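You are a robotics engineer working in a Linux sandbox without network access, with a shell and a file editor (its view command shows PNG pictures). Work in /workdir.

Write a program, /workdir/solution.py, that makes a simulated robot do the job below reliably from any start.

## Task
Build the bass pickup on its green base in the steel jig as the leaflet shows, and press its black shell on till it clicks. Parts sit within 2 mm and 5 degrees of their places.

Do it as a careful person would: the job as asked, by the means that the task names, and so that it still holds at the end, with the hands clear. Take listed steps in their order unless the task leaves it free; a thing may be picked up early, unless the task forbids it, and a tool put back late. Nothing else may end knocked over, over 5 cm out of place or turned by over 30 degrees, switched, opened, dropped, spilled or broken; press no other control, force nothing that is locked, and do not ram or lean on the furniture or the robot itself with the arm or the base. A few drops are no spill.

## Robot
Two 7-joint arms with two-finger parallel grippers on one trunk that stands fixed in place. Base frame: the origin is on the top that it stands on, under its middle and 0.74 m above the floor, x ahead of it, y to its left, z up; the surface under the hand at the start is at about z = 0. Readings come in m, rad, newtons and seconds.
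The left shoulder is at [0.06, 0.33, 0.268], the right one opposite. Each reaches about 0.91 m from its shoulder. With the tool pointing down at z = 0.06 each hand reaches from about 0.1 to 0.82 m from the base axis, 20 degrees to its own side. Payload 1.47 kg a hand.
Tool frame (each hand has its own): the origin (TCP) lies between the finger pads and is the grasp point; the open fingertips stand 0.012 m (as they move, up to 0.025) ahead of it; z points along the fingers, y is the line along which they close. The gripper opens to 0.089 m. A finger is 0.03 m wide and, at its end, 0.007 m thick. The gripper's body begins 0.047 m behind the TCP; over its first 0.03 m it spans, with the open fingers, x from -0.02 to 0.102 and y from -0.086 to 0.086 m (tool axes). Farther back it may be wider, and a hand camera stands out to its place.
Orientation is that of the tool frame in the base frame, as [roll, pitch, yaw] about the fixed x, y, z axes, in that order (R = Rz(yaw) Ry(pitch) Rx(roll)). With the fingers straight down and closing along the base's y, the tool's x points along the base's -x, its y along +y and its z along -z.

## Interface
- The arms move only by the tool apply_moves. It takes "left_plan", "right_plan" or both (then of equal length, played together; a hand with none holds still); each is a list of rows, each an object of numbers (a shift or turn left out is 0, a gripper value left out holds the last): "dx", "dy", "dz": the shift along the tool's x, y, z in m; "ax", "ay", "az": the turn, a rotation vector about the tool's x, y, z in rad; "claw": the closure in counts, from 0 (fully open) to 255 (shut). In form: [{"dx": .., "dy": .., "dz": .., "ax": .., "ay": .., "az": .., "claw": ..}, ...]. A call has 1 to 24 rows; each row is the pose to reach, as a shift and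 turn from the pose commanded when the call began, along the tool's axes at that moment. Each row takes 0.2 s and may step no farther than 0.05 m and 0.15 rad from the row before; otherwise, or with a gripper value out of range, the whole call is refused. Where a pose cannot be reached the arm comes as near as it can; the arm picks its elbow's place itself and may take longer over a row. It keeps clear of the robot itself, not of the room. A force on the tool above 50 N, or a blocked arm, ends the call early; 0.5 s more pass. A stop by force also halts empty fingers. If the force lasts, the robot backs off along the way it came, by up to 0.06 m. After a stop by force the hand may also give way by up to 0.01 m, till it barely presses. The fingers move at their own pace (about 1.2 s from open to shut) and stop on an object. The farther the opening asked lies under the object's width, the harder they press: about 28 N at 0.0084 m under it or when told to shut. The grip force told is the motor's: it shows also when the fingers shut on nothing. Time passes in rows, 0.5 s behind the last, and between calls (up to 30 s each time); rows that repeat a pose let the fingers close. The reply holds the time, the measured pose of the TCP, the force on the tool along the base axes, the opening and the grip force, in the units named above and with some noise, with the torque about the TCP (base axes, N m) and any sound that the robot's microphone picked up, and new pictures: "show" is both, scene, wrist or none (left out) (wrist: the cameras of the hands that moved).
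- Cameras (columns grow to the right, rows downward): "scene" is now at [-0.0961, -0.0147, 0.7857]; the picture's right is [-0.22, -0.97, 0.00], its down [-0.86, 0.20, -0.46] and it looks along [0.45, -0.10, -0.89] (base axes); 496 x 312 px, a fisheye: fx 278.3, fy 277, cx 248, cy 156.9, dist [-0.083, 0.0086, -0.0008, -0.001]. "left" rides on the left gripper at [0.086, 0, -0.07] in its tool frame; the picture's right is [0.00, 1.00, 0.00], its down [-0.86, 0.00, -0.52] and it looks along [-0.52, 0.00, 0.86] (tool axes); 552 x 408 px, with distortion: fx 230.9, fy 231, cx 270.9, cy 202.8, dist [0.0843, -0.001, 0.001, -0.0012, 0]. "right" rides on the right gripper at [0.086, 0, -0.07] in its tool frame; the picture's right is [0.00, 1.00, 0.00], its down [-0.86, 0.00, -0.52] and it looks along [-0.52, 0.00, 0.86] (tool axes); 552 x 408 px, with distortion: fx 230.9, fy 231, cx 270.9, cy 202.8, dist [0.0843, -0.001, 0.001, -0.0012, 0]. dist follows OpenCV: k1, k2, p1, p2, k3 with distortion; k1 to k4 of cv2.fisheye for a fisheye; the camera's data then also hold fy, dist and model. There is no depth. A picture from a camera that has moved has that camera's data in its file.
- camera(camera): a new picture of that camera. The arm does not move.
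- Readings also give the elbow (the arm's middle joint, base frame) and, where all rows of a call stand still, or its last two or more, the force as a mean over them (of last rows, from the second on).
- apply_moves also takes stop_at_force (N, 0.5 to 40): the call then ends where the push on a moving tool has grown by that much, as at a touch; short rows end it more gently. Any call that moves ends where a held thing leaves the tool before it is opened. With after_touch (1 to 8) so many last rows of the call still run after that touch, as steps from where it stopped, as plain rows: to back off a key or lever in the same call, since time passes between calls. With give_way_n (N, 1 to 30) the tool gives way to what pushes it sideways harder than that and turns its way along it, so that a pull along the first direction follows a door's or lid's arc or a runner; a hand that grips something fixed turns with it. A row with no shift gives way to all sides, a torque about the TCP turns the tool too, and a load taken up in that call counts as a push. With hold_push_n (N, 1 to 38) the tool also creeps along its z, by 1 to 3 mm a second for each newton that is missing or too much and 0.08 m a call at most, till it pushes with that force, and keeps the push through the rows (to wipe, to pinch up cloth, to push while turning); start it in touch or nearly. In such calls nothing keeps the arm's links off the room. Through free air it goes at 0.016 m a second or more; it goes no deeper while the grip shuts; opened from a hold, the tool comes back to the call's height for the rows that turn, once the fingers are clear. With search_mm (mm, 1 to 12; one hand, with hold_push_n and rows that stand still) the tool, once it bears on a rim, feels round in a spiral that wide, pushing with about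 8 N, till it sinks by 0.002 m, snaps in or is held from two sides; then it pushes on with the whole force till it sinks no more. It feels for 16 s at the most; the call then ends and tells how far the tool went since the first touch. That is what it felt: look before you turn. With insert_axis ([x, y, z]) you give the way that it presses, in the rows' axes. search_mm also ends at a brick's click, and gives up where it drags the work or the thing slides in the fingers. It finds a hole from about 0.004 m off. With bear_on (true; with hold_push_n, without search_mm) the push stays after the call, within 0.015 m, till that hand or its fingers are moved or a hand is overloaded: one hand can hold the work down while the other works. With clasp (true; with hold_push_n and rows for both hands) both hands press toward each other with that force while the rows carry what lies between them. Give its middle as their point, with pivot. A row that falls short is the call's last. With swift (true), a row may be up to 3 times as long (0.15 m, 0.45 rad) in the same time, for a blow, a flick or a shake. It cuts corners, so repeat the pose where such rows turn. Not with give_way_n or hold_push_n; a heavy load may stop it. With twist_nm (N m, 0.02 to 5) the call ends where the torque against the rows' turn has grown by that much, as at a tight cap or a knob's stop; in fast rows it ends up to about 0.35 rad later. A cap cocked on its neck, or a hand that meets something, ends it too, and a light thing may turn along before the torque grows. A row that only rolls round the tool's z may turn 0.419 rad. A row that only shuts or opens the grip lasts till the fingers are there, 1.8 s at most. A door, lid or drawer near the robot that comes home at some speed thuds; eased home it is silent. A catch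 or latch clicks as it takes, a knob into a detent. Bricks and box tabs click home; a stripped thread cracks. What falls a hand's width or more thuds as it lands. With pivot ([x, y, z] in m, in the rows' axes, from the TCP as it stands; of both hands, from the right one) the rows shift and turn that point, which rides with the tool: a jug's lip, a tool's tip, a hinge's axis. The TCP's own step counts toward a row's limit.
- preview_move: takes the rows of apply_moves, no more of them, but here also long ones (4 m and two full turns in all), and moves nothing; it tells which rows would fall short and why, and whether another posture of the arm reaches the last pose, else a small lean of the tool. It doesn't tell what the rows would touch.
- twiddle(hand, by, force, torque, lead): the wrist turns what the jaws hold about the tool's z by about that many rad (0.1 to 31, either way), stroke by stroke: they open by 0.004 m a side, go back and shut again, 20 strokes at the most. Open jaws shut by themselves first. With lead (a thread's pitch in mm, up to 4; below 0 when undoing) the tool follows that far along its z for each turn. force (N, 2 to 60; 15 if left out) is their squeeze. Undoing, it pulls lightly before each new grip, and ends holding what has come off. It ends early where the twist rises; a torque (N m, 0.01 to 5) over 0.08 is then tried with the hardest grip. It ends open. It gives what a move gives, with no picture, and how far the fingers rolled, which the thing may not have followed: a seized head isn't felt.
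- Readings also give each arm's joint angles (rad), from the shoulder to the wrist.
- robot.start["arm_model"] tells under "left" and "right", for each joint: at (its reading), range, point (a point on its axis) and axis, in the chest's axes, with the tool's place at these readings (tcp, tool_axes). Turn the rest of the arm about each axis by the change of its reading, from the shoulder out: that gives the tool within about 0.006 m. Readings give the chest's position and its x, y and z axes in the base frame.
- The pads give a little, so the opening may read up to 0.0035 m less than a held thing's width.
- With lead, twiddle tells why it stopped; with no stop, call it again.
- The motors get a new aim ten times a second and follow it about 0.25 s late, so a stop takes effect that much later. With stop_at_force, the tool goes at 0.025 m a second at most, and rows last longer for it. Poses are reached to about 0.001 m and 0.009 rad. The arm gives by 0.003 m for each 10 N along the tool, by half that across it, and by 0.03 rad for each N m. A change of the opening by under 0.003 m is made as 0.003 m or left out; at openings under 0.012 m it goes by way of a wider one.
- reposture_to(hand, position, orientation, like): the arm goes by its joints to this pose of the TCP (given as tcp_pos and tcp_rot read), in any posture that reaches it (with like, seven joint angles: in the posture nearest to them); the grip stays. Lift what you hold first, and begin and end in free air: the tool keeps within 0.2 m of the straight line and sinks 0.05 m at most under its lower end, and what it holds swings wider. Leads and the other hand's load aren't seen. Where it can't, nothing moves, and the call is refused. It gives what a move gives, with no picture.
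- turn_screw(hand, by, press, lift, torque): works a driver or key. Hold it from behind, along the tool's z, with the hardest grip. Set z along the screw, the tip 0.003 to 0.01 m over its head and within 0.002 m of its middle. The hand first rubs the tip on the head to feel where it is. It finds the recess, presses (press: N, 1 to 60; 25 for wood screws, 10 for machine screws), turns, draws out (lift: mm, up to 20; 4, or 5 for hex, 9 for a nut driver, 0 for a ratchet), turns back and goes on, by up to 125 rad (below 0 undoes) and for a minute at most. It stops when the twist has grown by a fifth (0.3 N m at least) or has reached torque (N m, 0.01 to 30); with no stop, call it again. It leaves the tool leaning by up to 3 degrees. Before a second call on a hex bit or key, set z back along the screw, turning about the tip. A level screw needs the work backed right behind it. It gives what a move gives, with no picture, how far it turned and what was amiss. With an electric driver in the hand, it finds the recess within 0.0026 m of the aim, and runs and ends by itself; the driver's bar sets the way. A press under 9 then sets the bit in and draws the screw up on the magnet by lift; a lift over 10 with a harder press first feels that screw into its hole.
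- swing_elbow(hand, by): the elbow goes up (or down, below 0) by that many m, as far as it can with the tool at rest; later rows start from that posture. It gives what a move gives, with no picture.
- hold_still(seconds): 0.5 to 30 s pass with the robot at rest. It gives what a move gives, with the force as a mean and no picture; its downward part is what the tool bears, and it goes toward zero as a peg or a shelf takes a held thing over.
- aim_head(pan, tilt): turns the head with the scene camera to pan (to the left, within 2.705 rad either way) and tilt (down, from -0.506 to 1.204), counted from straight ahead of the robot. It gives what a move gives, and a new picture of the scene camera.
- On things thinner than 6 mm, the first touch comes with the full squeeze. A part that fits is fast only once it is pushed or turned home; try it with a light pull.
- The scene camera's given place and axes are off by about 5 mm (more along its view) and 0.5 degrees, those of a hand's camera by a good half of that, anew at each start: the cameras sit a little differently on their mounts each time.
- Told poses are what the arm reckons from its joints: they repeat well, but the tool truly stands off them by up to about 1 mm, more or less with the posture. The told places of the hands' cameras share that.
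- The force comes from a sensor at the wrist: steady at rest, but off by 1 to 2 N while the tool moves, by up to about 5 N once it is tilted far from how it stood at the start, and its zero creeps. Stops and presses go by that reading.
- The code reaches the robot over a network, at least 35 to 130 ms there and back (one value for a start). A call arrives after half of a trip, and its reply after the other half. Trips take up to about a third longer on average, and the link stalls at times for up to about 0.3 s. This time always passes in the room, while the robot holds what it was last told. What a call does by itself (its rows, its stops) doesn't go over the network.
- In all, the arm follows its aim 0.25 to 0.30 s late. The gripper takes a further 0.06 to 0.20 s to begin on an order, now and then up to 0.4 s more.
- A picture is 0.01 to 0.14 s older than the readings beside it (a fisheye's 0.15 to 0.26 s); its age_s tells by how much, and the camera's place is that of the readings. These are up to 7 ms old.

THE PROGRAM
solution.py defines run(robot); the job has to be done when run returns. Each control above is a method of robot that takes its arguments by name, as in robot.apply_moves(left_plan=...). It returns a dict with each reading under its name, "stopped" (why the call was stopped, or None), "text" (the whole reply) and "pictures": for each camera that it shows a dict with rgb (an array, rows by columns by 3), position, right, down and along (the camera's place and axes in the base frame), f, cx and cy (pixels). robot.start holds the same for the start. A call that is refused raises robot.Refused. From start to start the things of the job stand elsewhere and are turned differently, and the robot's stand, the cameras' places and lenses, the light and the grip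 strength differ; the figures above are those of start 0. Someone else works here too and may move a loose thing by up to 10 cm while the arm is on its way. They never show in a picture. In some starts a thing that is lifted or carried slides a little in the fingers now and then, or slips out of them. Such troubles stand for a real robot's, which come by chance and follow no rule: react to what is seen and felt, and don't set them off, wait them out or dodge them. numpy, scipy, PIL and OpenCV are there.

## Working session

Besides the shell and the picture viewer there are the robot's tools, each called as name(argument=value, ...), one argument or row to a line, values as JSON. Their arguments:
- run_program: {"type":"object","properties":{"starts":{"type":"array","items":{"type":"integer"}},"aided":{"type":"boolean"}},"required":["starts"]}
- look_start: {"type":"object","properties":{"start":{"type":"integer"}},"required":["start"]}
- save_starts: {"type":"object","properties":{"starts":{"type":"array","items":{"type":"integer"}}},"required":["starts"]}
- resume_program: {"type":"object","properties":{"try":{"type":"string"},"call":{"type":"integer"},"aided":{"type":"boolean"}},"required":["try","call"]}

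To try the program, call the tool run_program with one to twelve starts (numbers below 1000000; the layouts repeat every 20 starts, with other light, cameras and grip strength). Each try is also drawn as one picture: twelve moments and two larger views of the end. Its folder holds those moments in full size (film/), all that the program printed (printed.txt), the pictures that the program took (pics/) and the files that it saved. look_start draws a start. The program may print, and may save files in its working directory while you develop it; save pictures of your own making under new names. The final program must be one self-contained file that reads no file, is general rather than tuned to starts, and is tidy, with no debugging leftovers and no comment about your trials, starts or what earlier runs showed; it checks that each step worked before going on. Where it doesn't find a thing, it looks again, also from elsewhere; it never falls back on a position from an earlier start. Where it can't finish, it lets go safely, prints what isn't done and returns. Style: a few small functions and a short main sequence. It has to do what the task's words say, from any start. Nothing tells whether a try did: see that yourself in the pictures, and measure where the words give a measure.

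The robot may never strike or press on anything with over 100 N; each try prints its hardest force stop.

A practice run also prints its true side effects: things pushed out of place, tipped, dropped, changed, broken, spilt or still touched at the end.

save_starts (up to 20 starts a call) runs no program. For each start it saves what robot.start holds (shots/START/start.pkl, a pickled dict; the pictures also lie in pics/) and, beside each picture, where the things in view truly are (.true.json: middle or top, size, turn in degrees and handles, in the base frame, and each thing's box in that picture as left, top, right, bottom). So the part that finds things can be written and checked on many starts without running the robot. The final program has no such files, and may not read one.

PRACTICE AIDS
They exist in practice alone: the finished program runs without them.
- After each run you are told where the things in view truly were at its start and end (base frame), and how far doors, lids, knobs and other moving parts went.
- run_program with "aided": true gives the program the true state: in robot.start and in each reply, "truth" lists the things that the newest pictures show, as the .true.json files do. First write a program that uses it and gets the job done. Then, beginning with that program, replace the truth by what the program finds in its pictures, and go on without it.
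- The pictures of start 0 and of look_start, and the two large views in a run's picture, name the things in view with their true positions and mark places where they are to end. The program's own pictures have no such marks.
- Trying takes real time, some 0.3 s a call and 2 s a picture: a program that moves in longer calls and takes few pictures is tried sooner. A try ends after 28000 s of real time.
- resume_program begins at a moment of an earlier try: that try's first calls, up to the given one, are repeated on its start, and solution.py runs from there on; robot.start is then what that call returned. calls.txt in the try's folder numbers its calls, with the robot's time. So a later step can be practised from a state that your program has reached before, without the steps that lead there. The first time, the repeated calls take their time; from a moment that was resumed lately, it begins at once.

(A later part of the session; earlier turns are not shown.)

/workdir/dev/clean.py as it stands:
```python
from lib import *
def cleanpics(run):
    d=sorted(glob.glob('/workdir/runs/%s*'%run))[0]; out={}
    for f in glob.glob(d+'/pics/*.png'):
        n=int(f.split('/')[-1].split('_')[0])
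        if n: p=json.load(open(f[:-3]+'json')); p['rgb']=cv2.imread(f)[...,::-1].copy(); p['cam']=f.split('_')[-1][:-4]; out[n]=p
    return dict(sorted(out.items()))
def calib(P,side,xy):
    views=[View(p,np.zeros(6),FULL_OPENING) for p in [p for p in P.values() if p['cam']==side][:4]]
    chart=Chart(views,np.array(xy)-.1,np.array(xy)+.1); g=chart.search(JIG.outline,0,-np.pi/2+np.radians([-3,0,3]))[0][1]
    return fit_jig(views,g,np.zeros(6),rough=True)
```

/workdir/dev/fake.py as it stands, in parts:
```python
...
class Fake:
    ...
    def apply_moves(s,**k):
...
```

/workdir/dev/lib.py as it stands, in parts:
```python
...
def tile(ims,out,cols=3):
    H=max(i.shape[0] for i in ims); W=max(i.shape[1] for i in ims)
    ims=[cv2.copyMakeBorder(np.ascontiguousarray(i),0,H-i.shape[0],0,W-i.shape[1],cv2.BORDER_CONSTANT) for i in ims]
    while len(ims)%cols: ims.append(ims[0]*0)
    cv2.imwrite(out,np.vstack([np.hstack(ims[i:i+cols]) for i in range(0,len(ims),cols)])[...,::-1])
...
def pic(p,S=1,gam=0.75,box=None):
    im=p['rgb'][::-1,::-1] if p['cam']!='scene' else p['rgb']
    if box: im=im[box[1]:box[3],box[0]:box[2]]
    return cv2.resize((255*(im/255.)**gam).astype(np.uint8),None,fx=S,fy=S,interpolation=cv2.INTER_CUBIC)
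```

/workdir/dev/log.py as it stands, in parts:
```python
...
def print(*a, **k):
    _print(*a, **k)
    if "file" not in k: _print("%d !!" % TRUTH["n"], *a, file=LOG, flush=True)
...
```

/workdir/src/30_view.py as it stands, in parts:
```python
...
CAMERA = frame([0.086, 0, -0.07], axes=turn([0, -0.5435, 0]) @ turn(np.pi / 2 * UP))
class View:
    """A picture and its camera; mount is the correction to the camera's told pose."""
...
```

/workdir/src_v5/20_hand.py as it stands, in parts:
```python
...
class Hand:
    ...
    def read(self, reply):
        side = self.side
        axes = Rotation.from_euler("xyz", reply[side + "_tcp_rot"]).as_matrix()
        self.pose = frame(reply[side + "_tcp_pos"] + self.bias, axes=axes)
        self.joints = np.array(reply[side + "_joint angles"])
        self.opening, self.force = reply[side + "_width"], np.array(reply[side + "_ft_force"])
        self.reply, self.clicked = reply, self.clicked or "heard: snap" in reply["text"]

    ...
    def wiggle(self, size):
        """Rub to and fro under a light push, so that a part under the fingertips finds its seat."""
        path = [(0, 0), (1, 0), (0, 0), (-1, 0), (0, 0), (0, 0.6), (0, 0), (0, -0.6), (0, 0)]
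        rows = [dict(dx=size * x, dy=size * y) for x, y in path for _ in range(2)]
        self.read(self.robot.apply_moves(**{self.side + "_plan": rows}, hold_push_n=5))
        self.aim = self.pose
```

View /workdir/tmp/a.png

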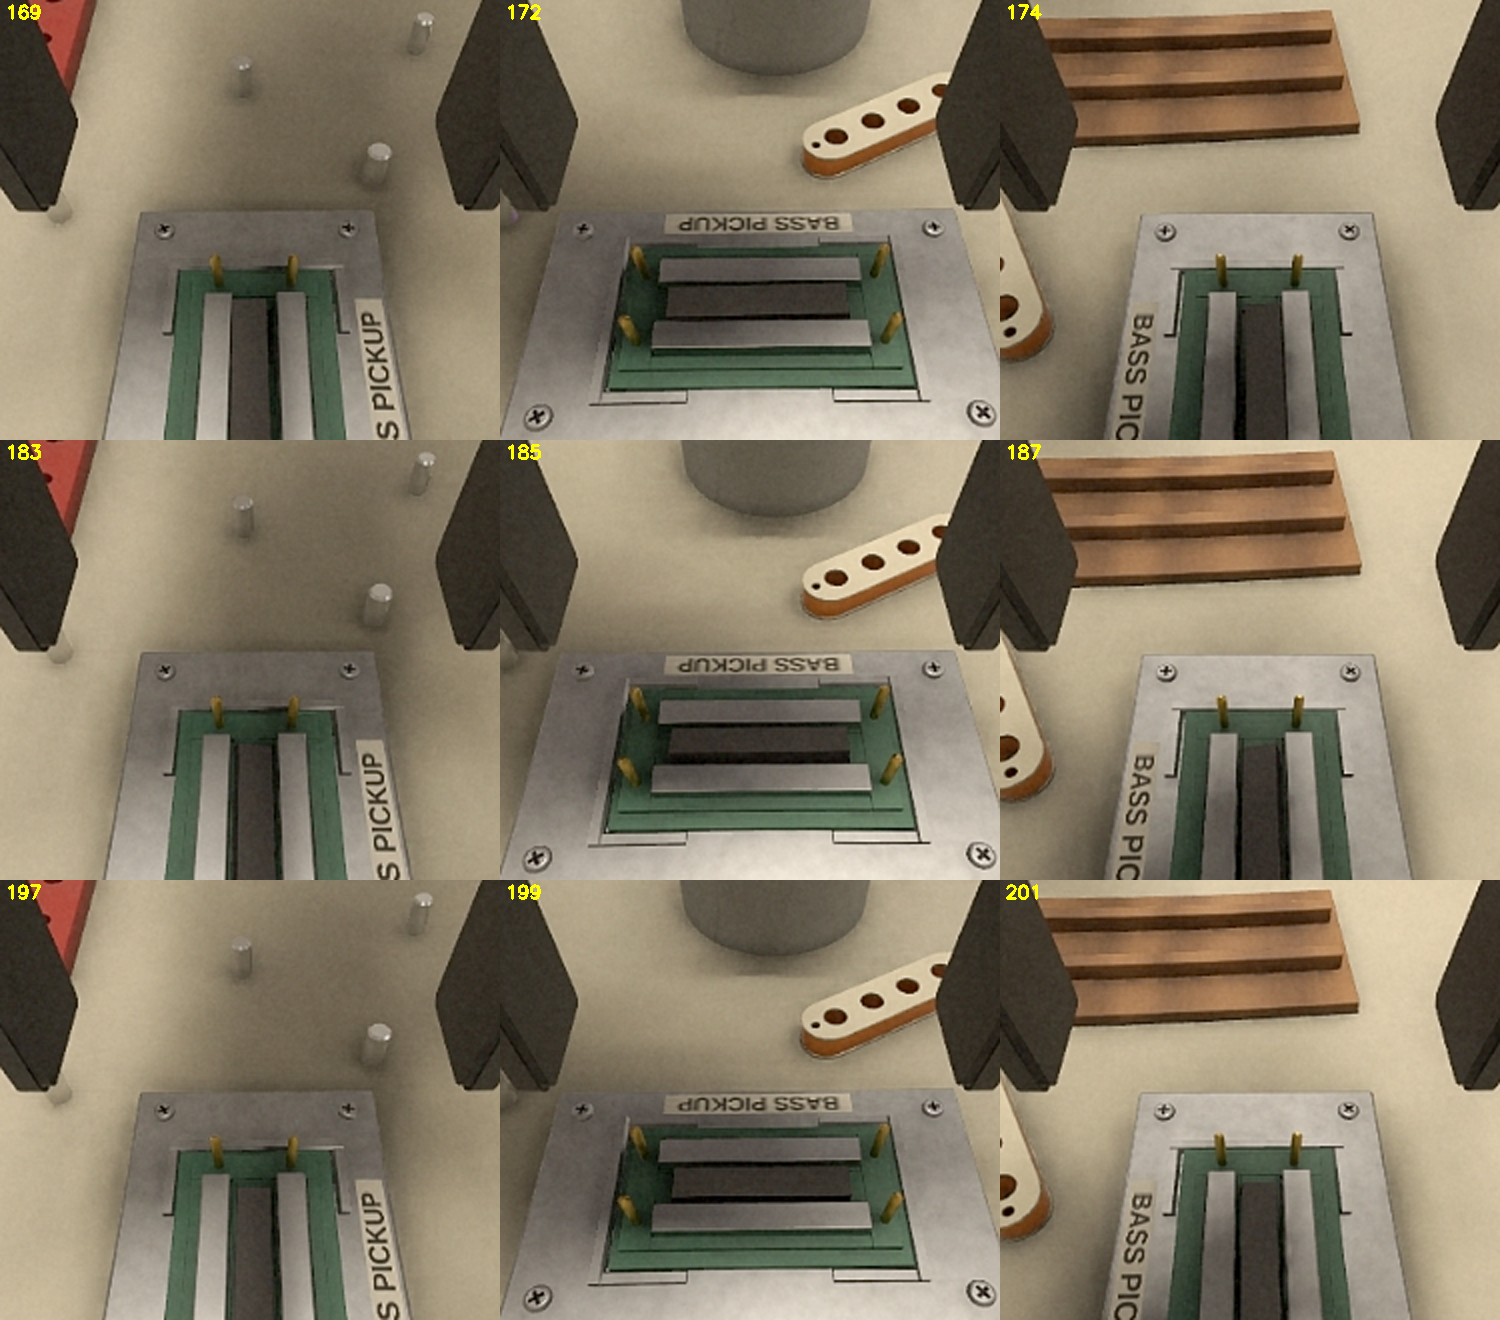

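```bash
cd /workdir && sed -n 130,166p runs/042_start139/calls.txt | awk '{printf "%s:%.1f:%s  ",$1,$2-t,substr($4,1,5); t=$2}'; echo; cat > solution.py <<'E'
def run(robot):
    print(robot.start["stopped"], "|", robot.start["text"][:900])
E
```

```text
130:241.7:previ  131:1.8:apply  132:0.0:camer  133:0.9:apply  134:1.6:apply  135:0.1:camer  136:1.4:apply  137:1.4:apply  138:1.7:repos  139:1.2:apply  140:1.0:repos  141:2.0:apply  142:0.0:camer  143:2.7:repos  144:0.1:camer  145:2.6:repos  146:0.1:camer  147:4.5:repos  148:3.2:apply  149:3.7:apply  150:1.4:apply  151:1.2:apply  152:1.2:repos  153:2.0:apply  154:0.0:camer  155:2.7:repos  156:0.1:camer  157:2.6:repos  158:0.1:camer  159:4.5:repos  160:3.2:apply  161:3.7:apply  162:4.2:apply  163:1.3:apply  164:1.0:repos  165:2.0:apply  166:0.0:camer  
```

resume_program(
  try="042_start139",
  call=150,
)

```text
start 139: the program ran to its end; ended at 273 s after 0 calls; force stops 1, the hardest at 50 N; side effects: none; picture: runs/043_start139/film.png
truly, at the start (base frame, m): ferrite bar middle [0.096, 0.157, 0.018], turned -86.0 degrees; keeper bar middle [0.151, 0.161, 0.018], turned -86.0 degrees; keeper bar middle [0.205, 0.164, 0.018], turned -86.0 degrees; pickup coil middle [0.205, -0.288, 0.006], turned -161.0 degrees; pickup coil middle [0.093, 0.048, 0.006], turned -61.0 degrees; pole piece middle [0.381, -0.145, 0.008], turned 33.0 degrees; pole piece middle [0.387, -0.335, 0.008], turned -126.0 degrees; pole piece middle [0.326, -0.109, 0.008], turned -37.0 degrees; pole piece middle [0.378, -0.039, 0.008], turned -1.0 degrees; pickup shell middle [0.33, 0.124, 0.011], turned 29.0 degrees; leaflet middle [0.53, -0.042, 0.133], turned -90.0 degrees; pole stand middle [0.316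, -0.21, 0.006], turned -90.0 degrees; pickup base middle [0.191, -0.01, 0.023], turned -90.0 degrees; ribbed board middle [0.151, 0.161, 0.007], turned -86.0 degrees
truly, at the end (base frame, m): ferrite bar middle [0.192, -0.01, 0.02], turned -90.0 degrees; keeper bar middle [0.204, -0.009, 0.018], turned 90.0 degrees; keeper bar middle [0.18, -0.01, 0.018], turned 90.0 degrees; pickup coil middle [0.205, -0.288, 0.006], turned -161.0 degrees; pickup coil middle [0.093, 0.048, 0.006], turned -61.0 degrees; pole piece middle [0.381, -0.145, 0.008], turned 33.0 degrees; pole piece middle [0.141, -0.112, 0.008], turned -132.0 degrees; pole piece middle [0.326, -0.109, 0.008], turned -37.0 degrees; pole piece middle [0.271, -0.092, 0.008], turned 29.0 degrees; pole piece middle [0.198, -0.17, 0.008], turned 42.0 degrees; pole piece middle [0.378, -0.039, 0.008], turned -1.0 degrees; pickup shell middle [0.33, 0.124, 0.011], turned 29.0 degrees; pickup base middle [0.192, -0.01, 0.023], turned -90.0 degrees; ribbed board middle [0.151, 0.161, 0.007], turned -86.0 degrees; pole stand middle [0.316, -0.21, 0.006], turned -90.0 degrees; leaflet middle [0.53, -0.042, 0.133], turned -90.0 degrees
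stopped in row 5 (right hand): the force on the tool passed its limit at 50 N (the readings are from after the stop); the commanded pose is now the measured one | t: 273.1
left_tcp_pos: [0.2001, 0.5992, 0.2995]
left_tcp_rot: [-3.142, 0.0, -0.496]
left_ft_force: [-0.7, -0.1, -0.1]
left_torque: [0.0, -0.09, 0.01]
left_width: 0.0887
left_grip_force: 0.1
left_joint angles: [-1.061, -0.606, -0.023, 2.377, -0.012, 1.37, -1.573]
left_elbow: [-0.001, 0.2231, 0.5389]
right_tcp_pos: [0.1913, -0.0098, 0.048]
right_tcp_rot: [-3.14, -0.002, 1.565]
right_ft_force: [0.3, -0.2, -0.1]
right_torque: [0.02, 0.05, -0.01]
right_width: 0.0
right_grip_force: 22.3
right_joint angles: [1.084, -0.033, 0.098, 2.695, 0.012, 0.478, -0.396]
right_elbow: [0.0748, -0.2901, 0.5628]
right joints allow a turn about the tool's z of: [3.316, -2.618]
chest position: [0.0, -0.0, 0.2679]
chest axes: [[1.0, 0.0, 0.0], [0.0, 1.0, 0.0], [0.0, 0.0, 1.0]]
head pan, tilt: [-0.002, 1.098]
stops so far: 1, the hardest at 50 N
stopped in row 5 (right hand): the force on the tool passed its limit
```

```bash
cd /workdir && cat > solution.py <<'E'
def run(robot):
    print(robot.start["right_tcp_pos"], robot.start["right_ft_force"])
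    for size in (3, 5, 2):
        for x, y in ((1, 0), (-1, 0), (0, 0.6), (0, -0.6)):
            rows = [dict(dx=size * x * s / 1000, dy=size * y * s / 1000) for s in (1, 1, 0, 0)]
            r = robot.apply_moves(right_plan=rows, hold_push_n=5, stop_at_force=12)
            print(size, x, y, round(r["t"], 1), r["right_tcp_pos"], r["right_ft_force"], (r["stopped"] or "")[:110])
    robot.apply_moves(right_plan=[dict(dz=-0.02), dict(dz=-0.04, claw=0)] + [dict(dz=-0.04)] * 6, show="wrist")
E
```

```text
(no output)
```

resume_program(
  try="042_start139",
  call=149,
)

```text
start 139: the program ran to its end; ended at 291 s after 13 calls; force stops 0; side effects: none; picture: runs/044_start139/film.png
truly, at the start (base frame, m): ferrite bar middle [0.096, 0.157, 0.018], turned -86.0 degrees; keeper bar middle [0.151, 0.161, 0.018], turned -86.0 degrees; keeper bar middle [0.205, 0.164, 0.018], turned -86.0 degrees; pickup coil middle [0.205, -0.288, 0.006], turned -161.0 degrees; pickup coil middle [0.093, 0.048, 0.006], turned -61.0 degrees; pole piece middle [0.381, -0.145, 0.008], turned 33.0 degrees; pole piece middle [0.387, -0.335, 0.008], turned -126.0 degrees; pole piece middle [0.326, -0.109, 0.008], turned -37.0 degrees; pole piece middle [0.378, -0.039, 0.008], turned -1.0 degrees; pickup shell middle [0.33, 0.124, 0.011], turned 29.0 degrees; leaflet middle [0.53, -0.042, 0.133], turned -90.0 degrees; pole stand middle [0.316, -0.21, 0.006], turned -90.0 degrees; pickup base middle [0.191, -0.01, 0.023], turned -90.0 degrees; ribbed board middle [0.151, 0.161, 0.007], turned -86.0 degrees
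truly, at the end (base frame, m): ferrite bar middle [0.193, -0.01, 0.02], turned -90.0 degrees; keeper bar middle [0.204, -0.009, 0.019], turned 90.0 degrees; keeper bar middle [0.18, -0.01, 0.019], turned 90.0 degrees; pickup coil middle [0.205, -0.288, 0.006], turned -161.0 degrees; pickup coil middle [0.093, 0.048, 0.006], turned -61.0 degrees; pole piece middle [0.381, -0.145, 0.008], turned 33.0 degrees; pole piece middle [0.141, -0.112, 0.008], turned -132.0 degrees; pole piece middle [0.326, -0.109, 0.008], turned -37.0 degrees; pole piece middle [0.108, -0.2, 0.008], turned -179.0 degrees; pole piece middle [0.271, -0.092, 0.008], turned 29.0 degrees; pole piece middle [0.198, -0.17, 0.008], turned 42.0 degrees; pole piece middle [0.378, -0.039, 0.008], turned -1.0 degrees; pickup shell middle [0.33, 0.124, 0.011], turned 29.0 degrees; pickup base middle [0.192, -0.01, 0.023], turned -90.0 degrees; ribbed board middle [0.151, 0.161, 0.007], turned -86.0 degrees; pole stand middle [0.316, -0.21, 0.006], turned -90.0 degrees
[0.1912, -0.0104, 0.0482] [0.1, 0.0, 1.0]
3 1 0 273.1 [0.1916, -0.0084, 0.0478] [-0.5, 1.1, 4.1] 
3 -1 0 274.5 [0.1912, -0.0104, 0.0479] [-1.1, -0.6, 4.7] 
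3 0 0.6 275.9 [0.1912, -0.0102, 0.0478] [-1.1, -1.5, 5.0] 
3 0 -0.6 277.3 [0.1907, -0.0097, 0.0476] [-2.0, -0.1, 5.2] 
5 1 0 278.8 [0.191, -0.0089, 0.0476] [-1.1, 1.1, 4.0] 
5 -1 0 280.2 [0.1911, -0.0114, 0.0476] [-0.9, -3.2, 7.2] 
5 0 0.6 281.6 [0.1913, -0.011, 0.0476] [0.5, -1.6, 3.6] 
5 0 -0.6 283.0 [0.1894, -0.0104, 0.0474] [-4.4, -1.7, 7.4] 
2 1 0 284.4 [0.1907, -0.0103, 0.0475] [-0.4, 0.6, 3.1] 
2 -1 0 285.8 [0.191, -0.0108, 0.0475] [-1.4, -1.2, 5.6] 
2 0 0.6 287.2 [0.1909, -0.0107, 0.0476] [-0.7, -0.5, 3.4] 
2 0 -0.6 288.7 [0.1908, -0.0104, 0.0475] [-1.8, -1.5, 6.3]
```

```bash
cd /workdir && cat > solution.py <<'E'
def run(robot):
    print(robot.start["right_tcp_pos"], robot.start["right_ft_force"])
    for size in (3, 5, 2, 7)[robot.start["t"] > 280:]:
        path = [(0, 0), (1, 0), (0, 0), (-1, 0), (0, 0), (0, 0.6), (0, 0), (0, -0.6), (0, 0)]
        rows = [dict(dx=size * x / 1000, dy=size * y / 1000) for x, y in path for _ in range(2)]
        r = robot.apply_moves(right_plan=rows, hold_push_n=5, stop_at_force=20)
        print(size, round(r["t"], 1), r["right_tcp_pos"], r["right_ft_force"], (r["stopped"] or "")[:150])
        if r["right_tcp_pos"][2] < 0.0468: break
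    robot.apply_moves(right_plan=[dict(dz=-0.02), dict(dz=-0.04, claw=0)] + [dict(dz=-0.04)] * 6, show="wrist")
E
```

```text
(no output)
```

resume_program(
  try="042_start139",
  call=149,
)

```text
start 139: the program ran to its end; ended at 278 s after 2 calls; force stops 0; side effects: none; picture: runs/045_start139/film.png
truly, at the start (base frame, m): ferrite bar middle [0.096, 0.157, 0.018], turned -86.0 degrees; keeper bar middle [0.151, 0.161, 0.018], turned -86.0 degrees; keeper bar middle [0.205, 0.164, 0.018], turned -86.0 degrees; pickup coil middle [0.205, -0.288, 0.006], turned -161.0 degrees; pickup coil middle [0.093, 0.048, 0.006], turned -61.0 degrees; pole piece middle [0.381, -0.145, 0.008], turned 33.0 degrees; pole piece middle [0.387, -0.335, 0.008], turned -126.0 degrees; pole piece middle [0.326, -0.109, 0.008], turned -37.0 degrees; pole piece middle [0.378, -0.039, 0.008], turned -1.0 degrees; pickup shell middle [0.33, 0.124, 0.011], turned 29.0 degrees; leaflet middle [0.53, -0.042, 0.133], turned -90.0 degrees; pole stand middle [0.316, -0.21, 0.006], turned -90.0 degrees; pickup base middle [0.191, -0.01, 0.023], turned -90.0 degrees; ribbed board middle [0.151, 0.161, 0.007], turned -86.0 degrees
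truly, at the end (base frame, m): ferrite bar middle [0.19, -0.01, 0.019], turned -90.0 degrees; keeper bar middle [0.202, -0.01, 0.019], turned 90.0 degrees; keeper bar middle [0.178, -0.01, 0.019], turned 90.0 degrees; pickup coil middle [0.205, -0.288, 0.006], turned -161.0 degrees; pickup coil middle [0.093, 0.048, 0.006], turned -61.0 degrees; pole piece middle [0.381, -0.145, 0.008], turned 33.0 degrees; pole piece middle [0.141, -0.112, 0.008], turned -132.0 degrees; pole piece middle [0.108, -0.2, 0.008], turned -179.0 degrees; pole piece middle [0.271, -0.092, 0.008], turned 29.0 degrees; pole piece middle [0.198, -0.17, 0.008], turned 42.0 degrees; pole piece middle [0.378, -0.039, 0.008], turned -1.0 degrees; pickup shell middle [0.33, 0.124, 0.011], turned 29.0 degrees; pickup base middle [0.191, -0.01, 0.023], turned -90.0 degrees; ribbed board middle [0.151, 0.161, 0.007], turned -86.0 degrees; pole stand middle [0.316, -0.21, 0.006], turned -90.0 degrees; dome knob middle [0.266, 0.558, 0.053], turned -90.0 degrees
[0.1912, -0.0104, 0.0482] [0.1, 0.0, 1.0]
3 275.9 [0.1908, -0.0096, 0.0454] [-1.6, -0.7, 6.7]
```

resume_program(
  try="042_start139",
  call=161,
)

```text
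start 139: the program ran to its end; ended at 301 s after 2 calls; force stops 1, the hardest at 50 N; side effects: none; picture: runs/046_start139/film.png
truly, at the start (base frame, m): ferrite bar middle [0.096, 0.157, 0.018], turned -86.0 degrees; keeper bar middle [0.151, 0.161, 0.018], turned -86.0 degrees; keeper bar middle [0.205, 0.164, 0.018], turned -86.0 degrees; pickup coil middle [0.205, -0.288, 0.006], turned -161.0 degrees; pickup coil middle [0.093, 0.048, 0.006], turned -61.0 degrees; pole piece middle [0.381, -0.145, 0.008], turned 33.0 degrees; pole piece middle [0.387, -0.335, 0.008], turned -126.0 degrees; pole piece middle [0.326, -0.109, 0.008], turned -37.0 degrees; pole piece middle [0.378, -0.039, 0.008], turned -1.0 degrees; pickup shell middle [0.33, 0.124, 0.011], turned 29.0 degrees; leaflet middle [0.53, -0.042, 0.133], turned -90.0 degrees; pole stand middle [0.316, -0.21, 0.006], turned -90.0 degrees; pickup base middle [0.191, -0.01, 0.023], turned -90.0 degrees; ribbed board middle [0.151, 0.161, 0.007], turned -86.0 degrees
truly, at the end (base frame, m): ferrite bar middle [0.192, -0.01, 0.019], turned -90.0 degrees; keeper bar middle [0.204, -0.01, 0.019], turned 90.0 degrees; keeper bar middle [0.18, -0.01, 0.019], turned 90.0 degrees; pickup coil middle [0.205, -0.288, 0.006], turned -161.0 degrees; pickup coil middle [0.093, 0.048, 0.006], turned -61.0 degrees; pole piece middle [0.381, -0.145, 0.008], turned 33.0 degrees; pole piece middle [0.141, -0.112, 0.008], turned -132.0 degrees; pole piece middle [0.108, -0.2, 0.008], turned -179.0 degrees; pole piece middle [0.271, -0.092, 0.008], turned 29.0 degrees; pole piece middle [0.198, -0.17, 0.008], turned 42.0 degrees; pole piece middle [0.378, -0.039, 0.008], turned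 -1.0 degrees; pickup shell middle [0.33, 0.124, 0.011], turned 29.0 degrees; pickup base middle [0.192, -0.01, 0.023], turned -90.0 degrees; ribbed board middle [0.151, 0.161, 0.007], turned -86.0 degrees; pole stand middle [0.316, -0.21, 0.006], turned -90.0 degrees; dome knob middle [0.266, 0.558, 0.053], turned -90.0 degrees
[0.1912, -0.01, 0.0479] [-0.1, -0.5, 0.7]
5 298.6 [0.1906, -0.0102, 0.0456] [-2.1, -0.4, 5.1]
```

```bash
cd /workdir && python - <<'E'
def sub(f,a,b):
    s=open(f).read(); assert s.count(a)==1,(f,a,s.count(a)); open(f,'w').write(s.replace(a,b))
sub('src/20_hand.py','hold_push_n=5))','hold_push_n=5, stop_at_force=20))')
E
./mk.sh final; cd dev; cat > tmiss.py <<'E'
from clean import *
ims=[]
for run in sys.argv[1:]:
    P=cleanpics(run); keys=[k for k in P if P[k]['cam']!='scene']; T={k:View(P[k]).told@np.linalg.inv(CAMERA) for k in keys}
    for i,n in enumerate(keys[2:-2],2):
        a,b,c=(T[keys[i+j]][:3,3] for j in (0,1,2))
        if a[2]<0.045 and T[keys[i-1]][2,3]<0.075 and abs(b[2]-.08)<.0015 and abs(c[2]-.08)<.0015 and np.linalg.norm(b-c)<0.05:
            print(run,n,a)
            for k in keys[i-2:i+1]:
                im=np.ascontiguousarray(pic(P[k],1.6,box=(170,70,380,280))); cv2.putText(im,run[-3:]+' '+str(k),(5,18),0,0.6,(255,255,0),2); ims.append(im)
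tile(ims,'/workdir/tmp/a.png',3)
E
python tmiss.py 042_start135 042_start136
```

```text
1502 solution.py
042_start135 483 [ 0.322 -0.318  0.035]
042_start136 522 [ 0.475 -0.072  0.039]
```

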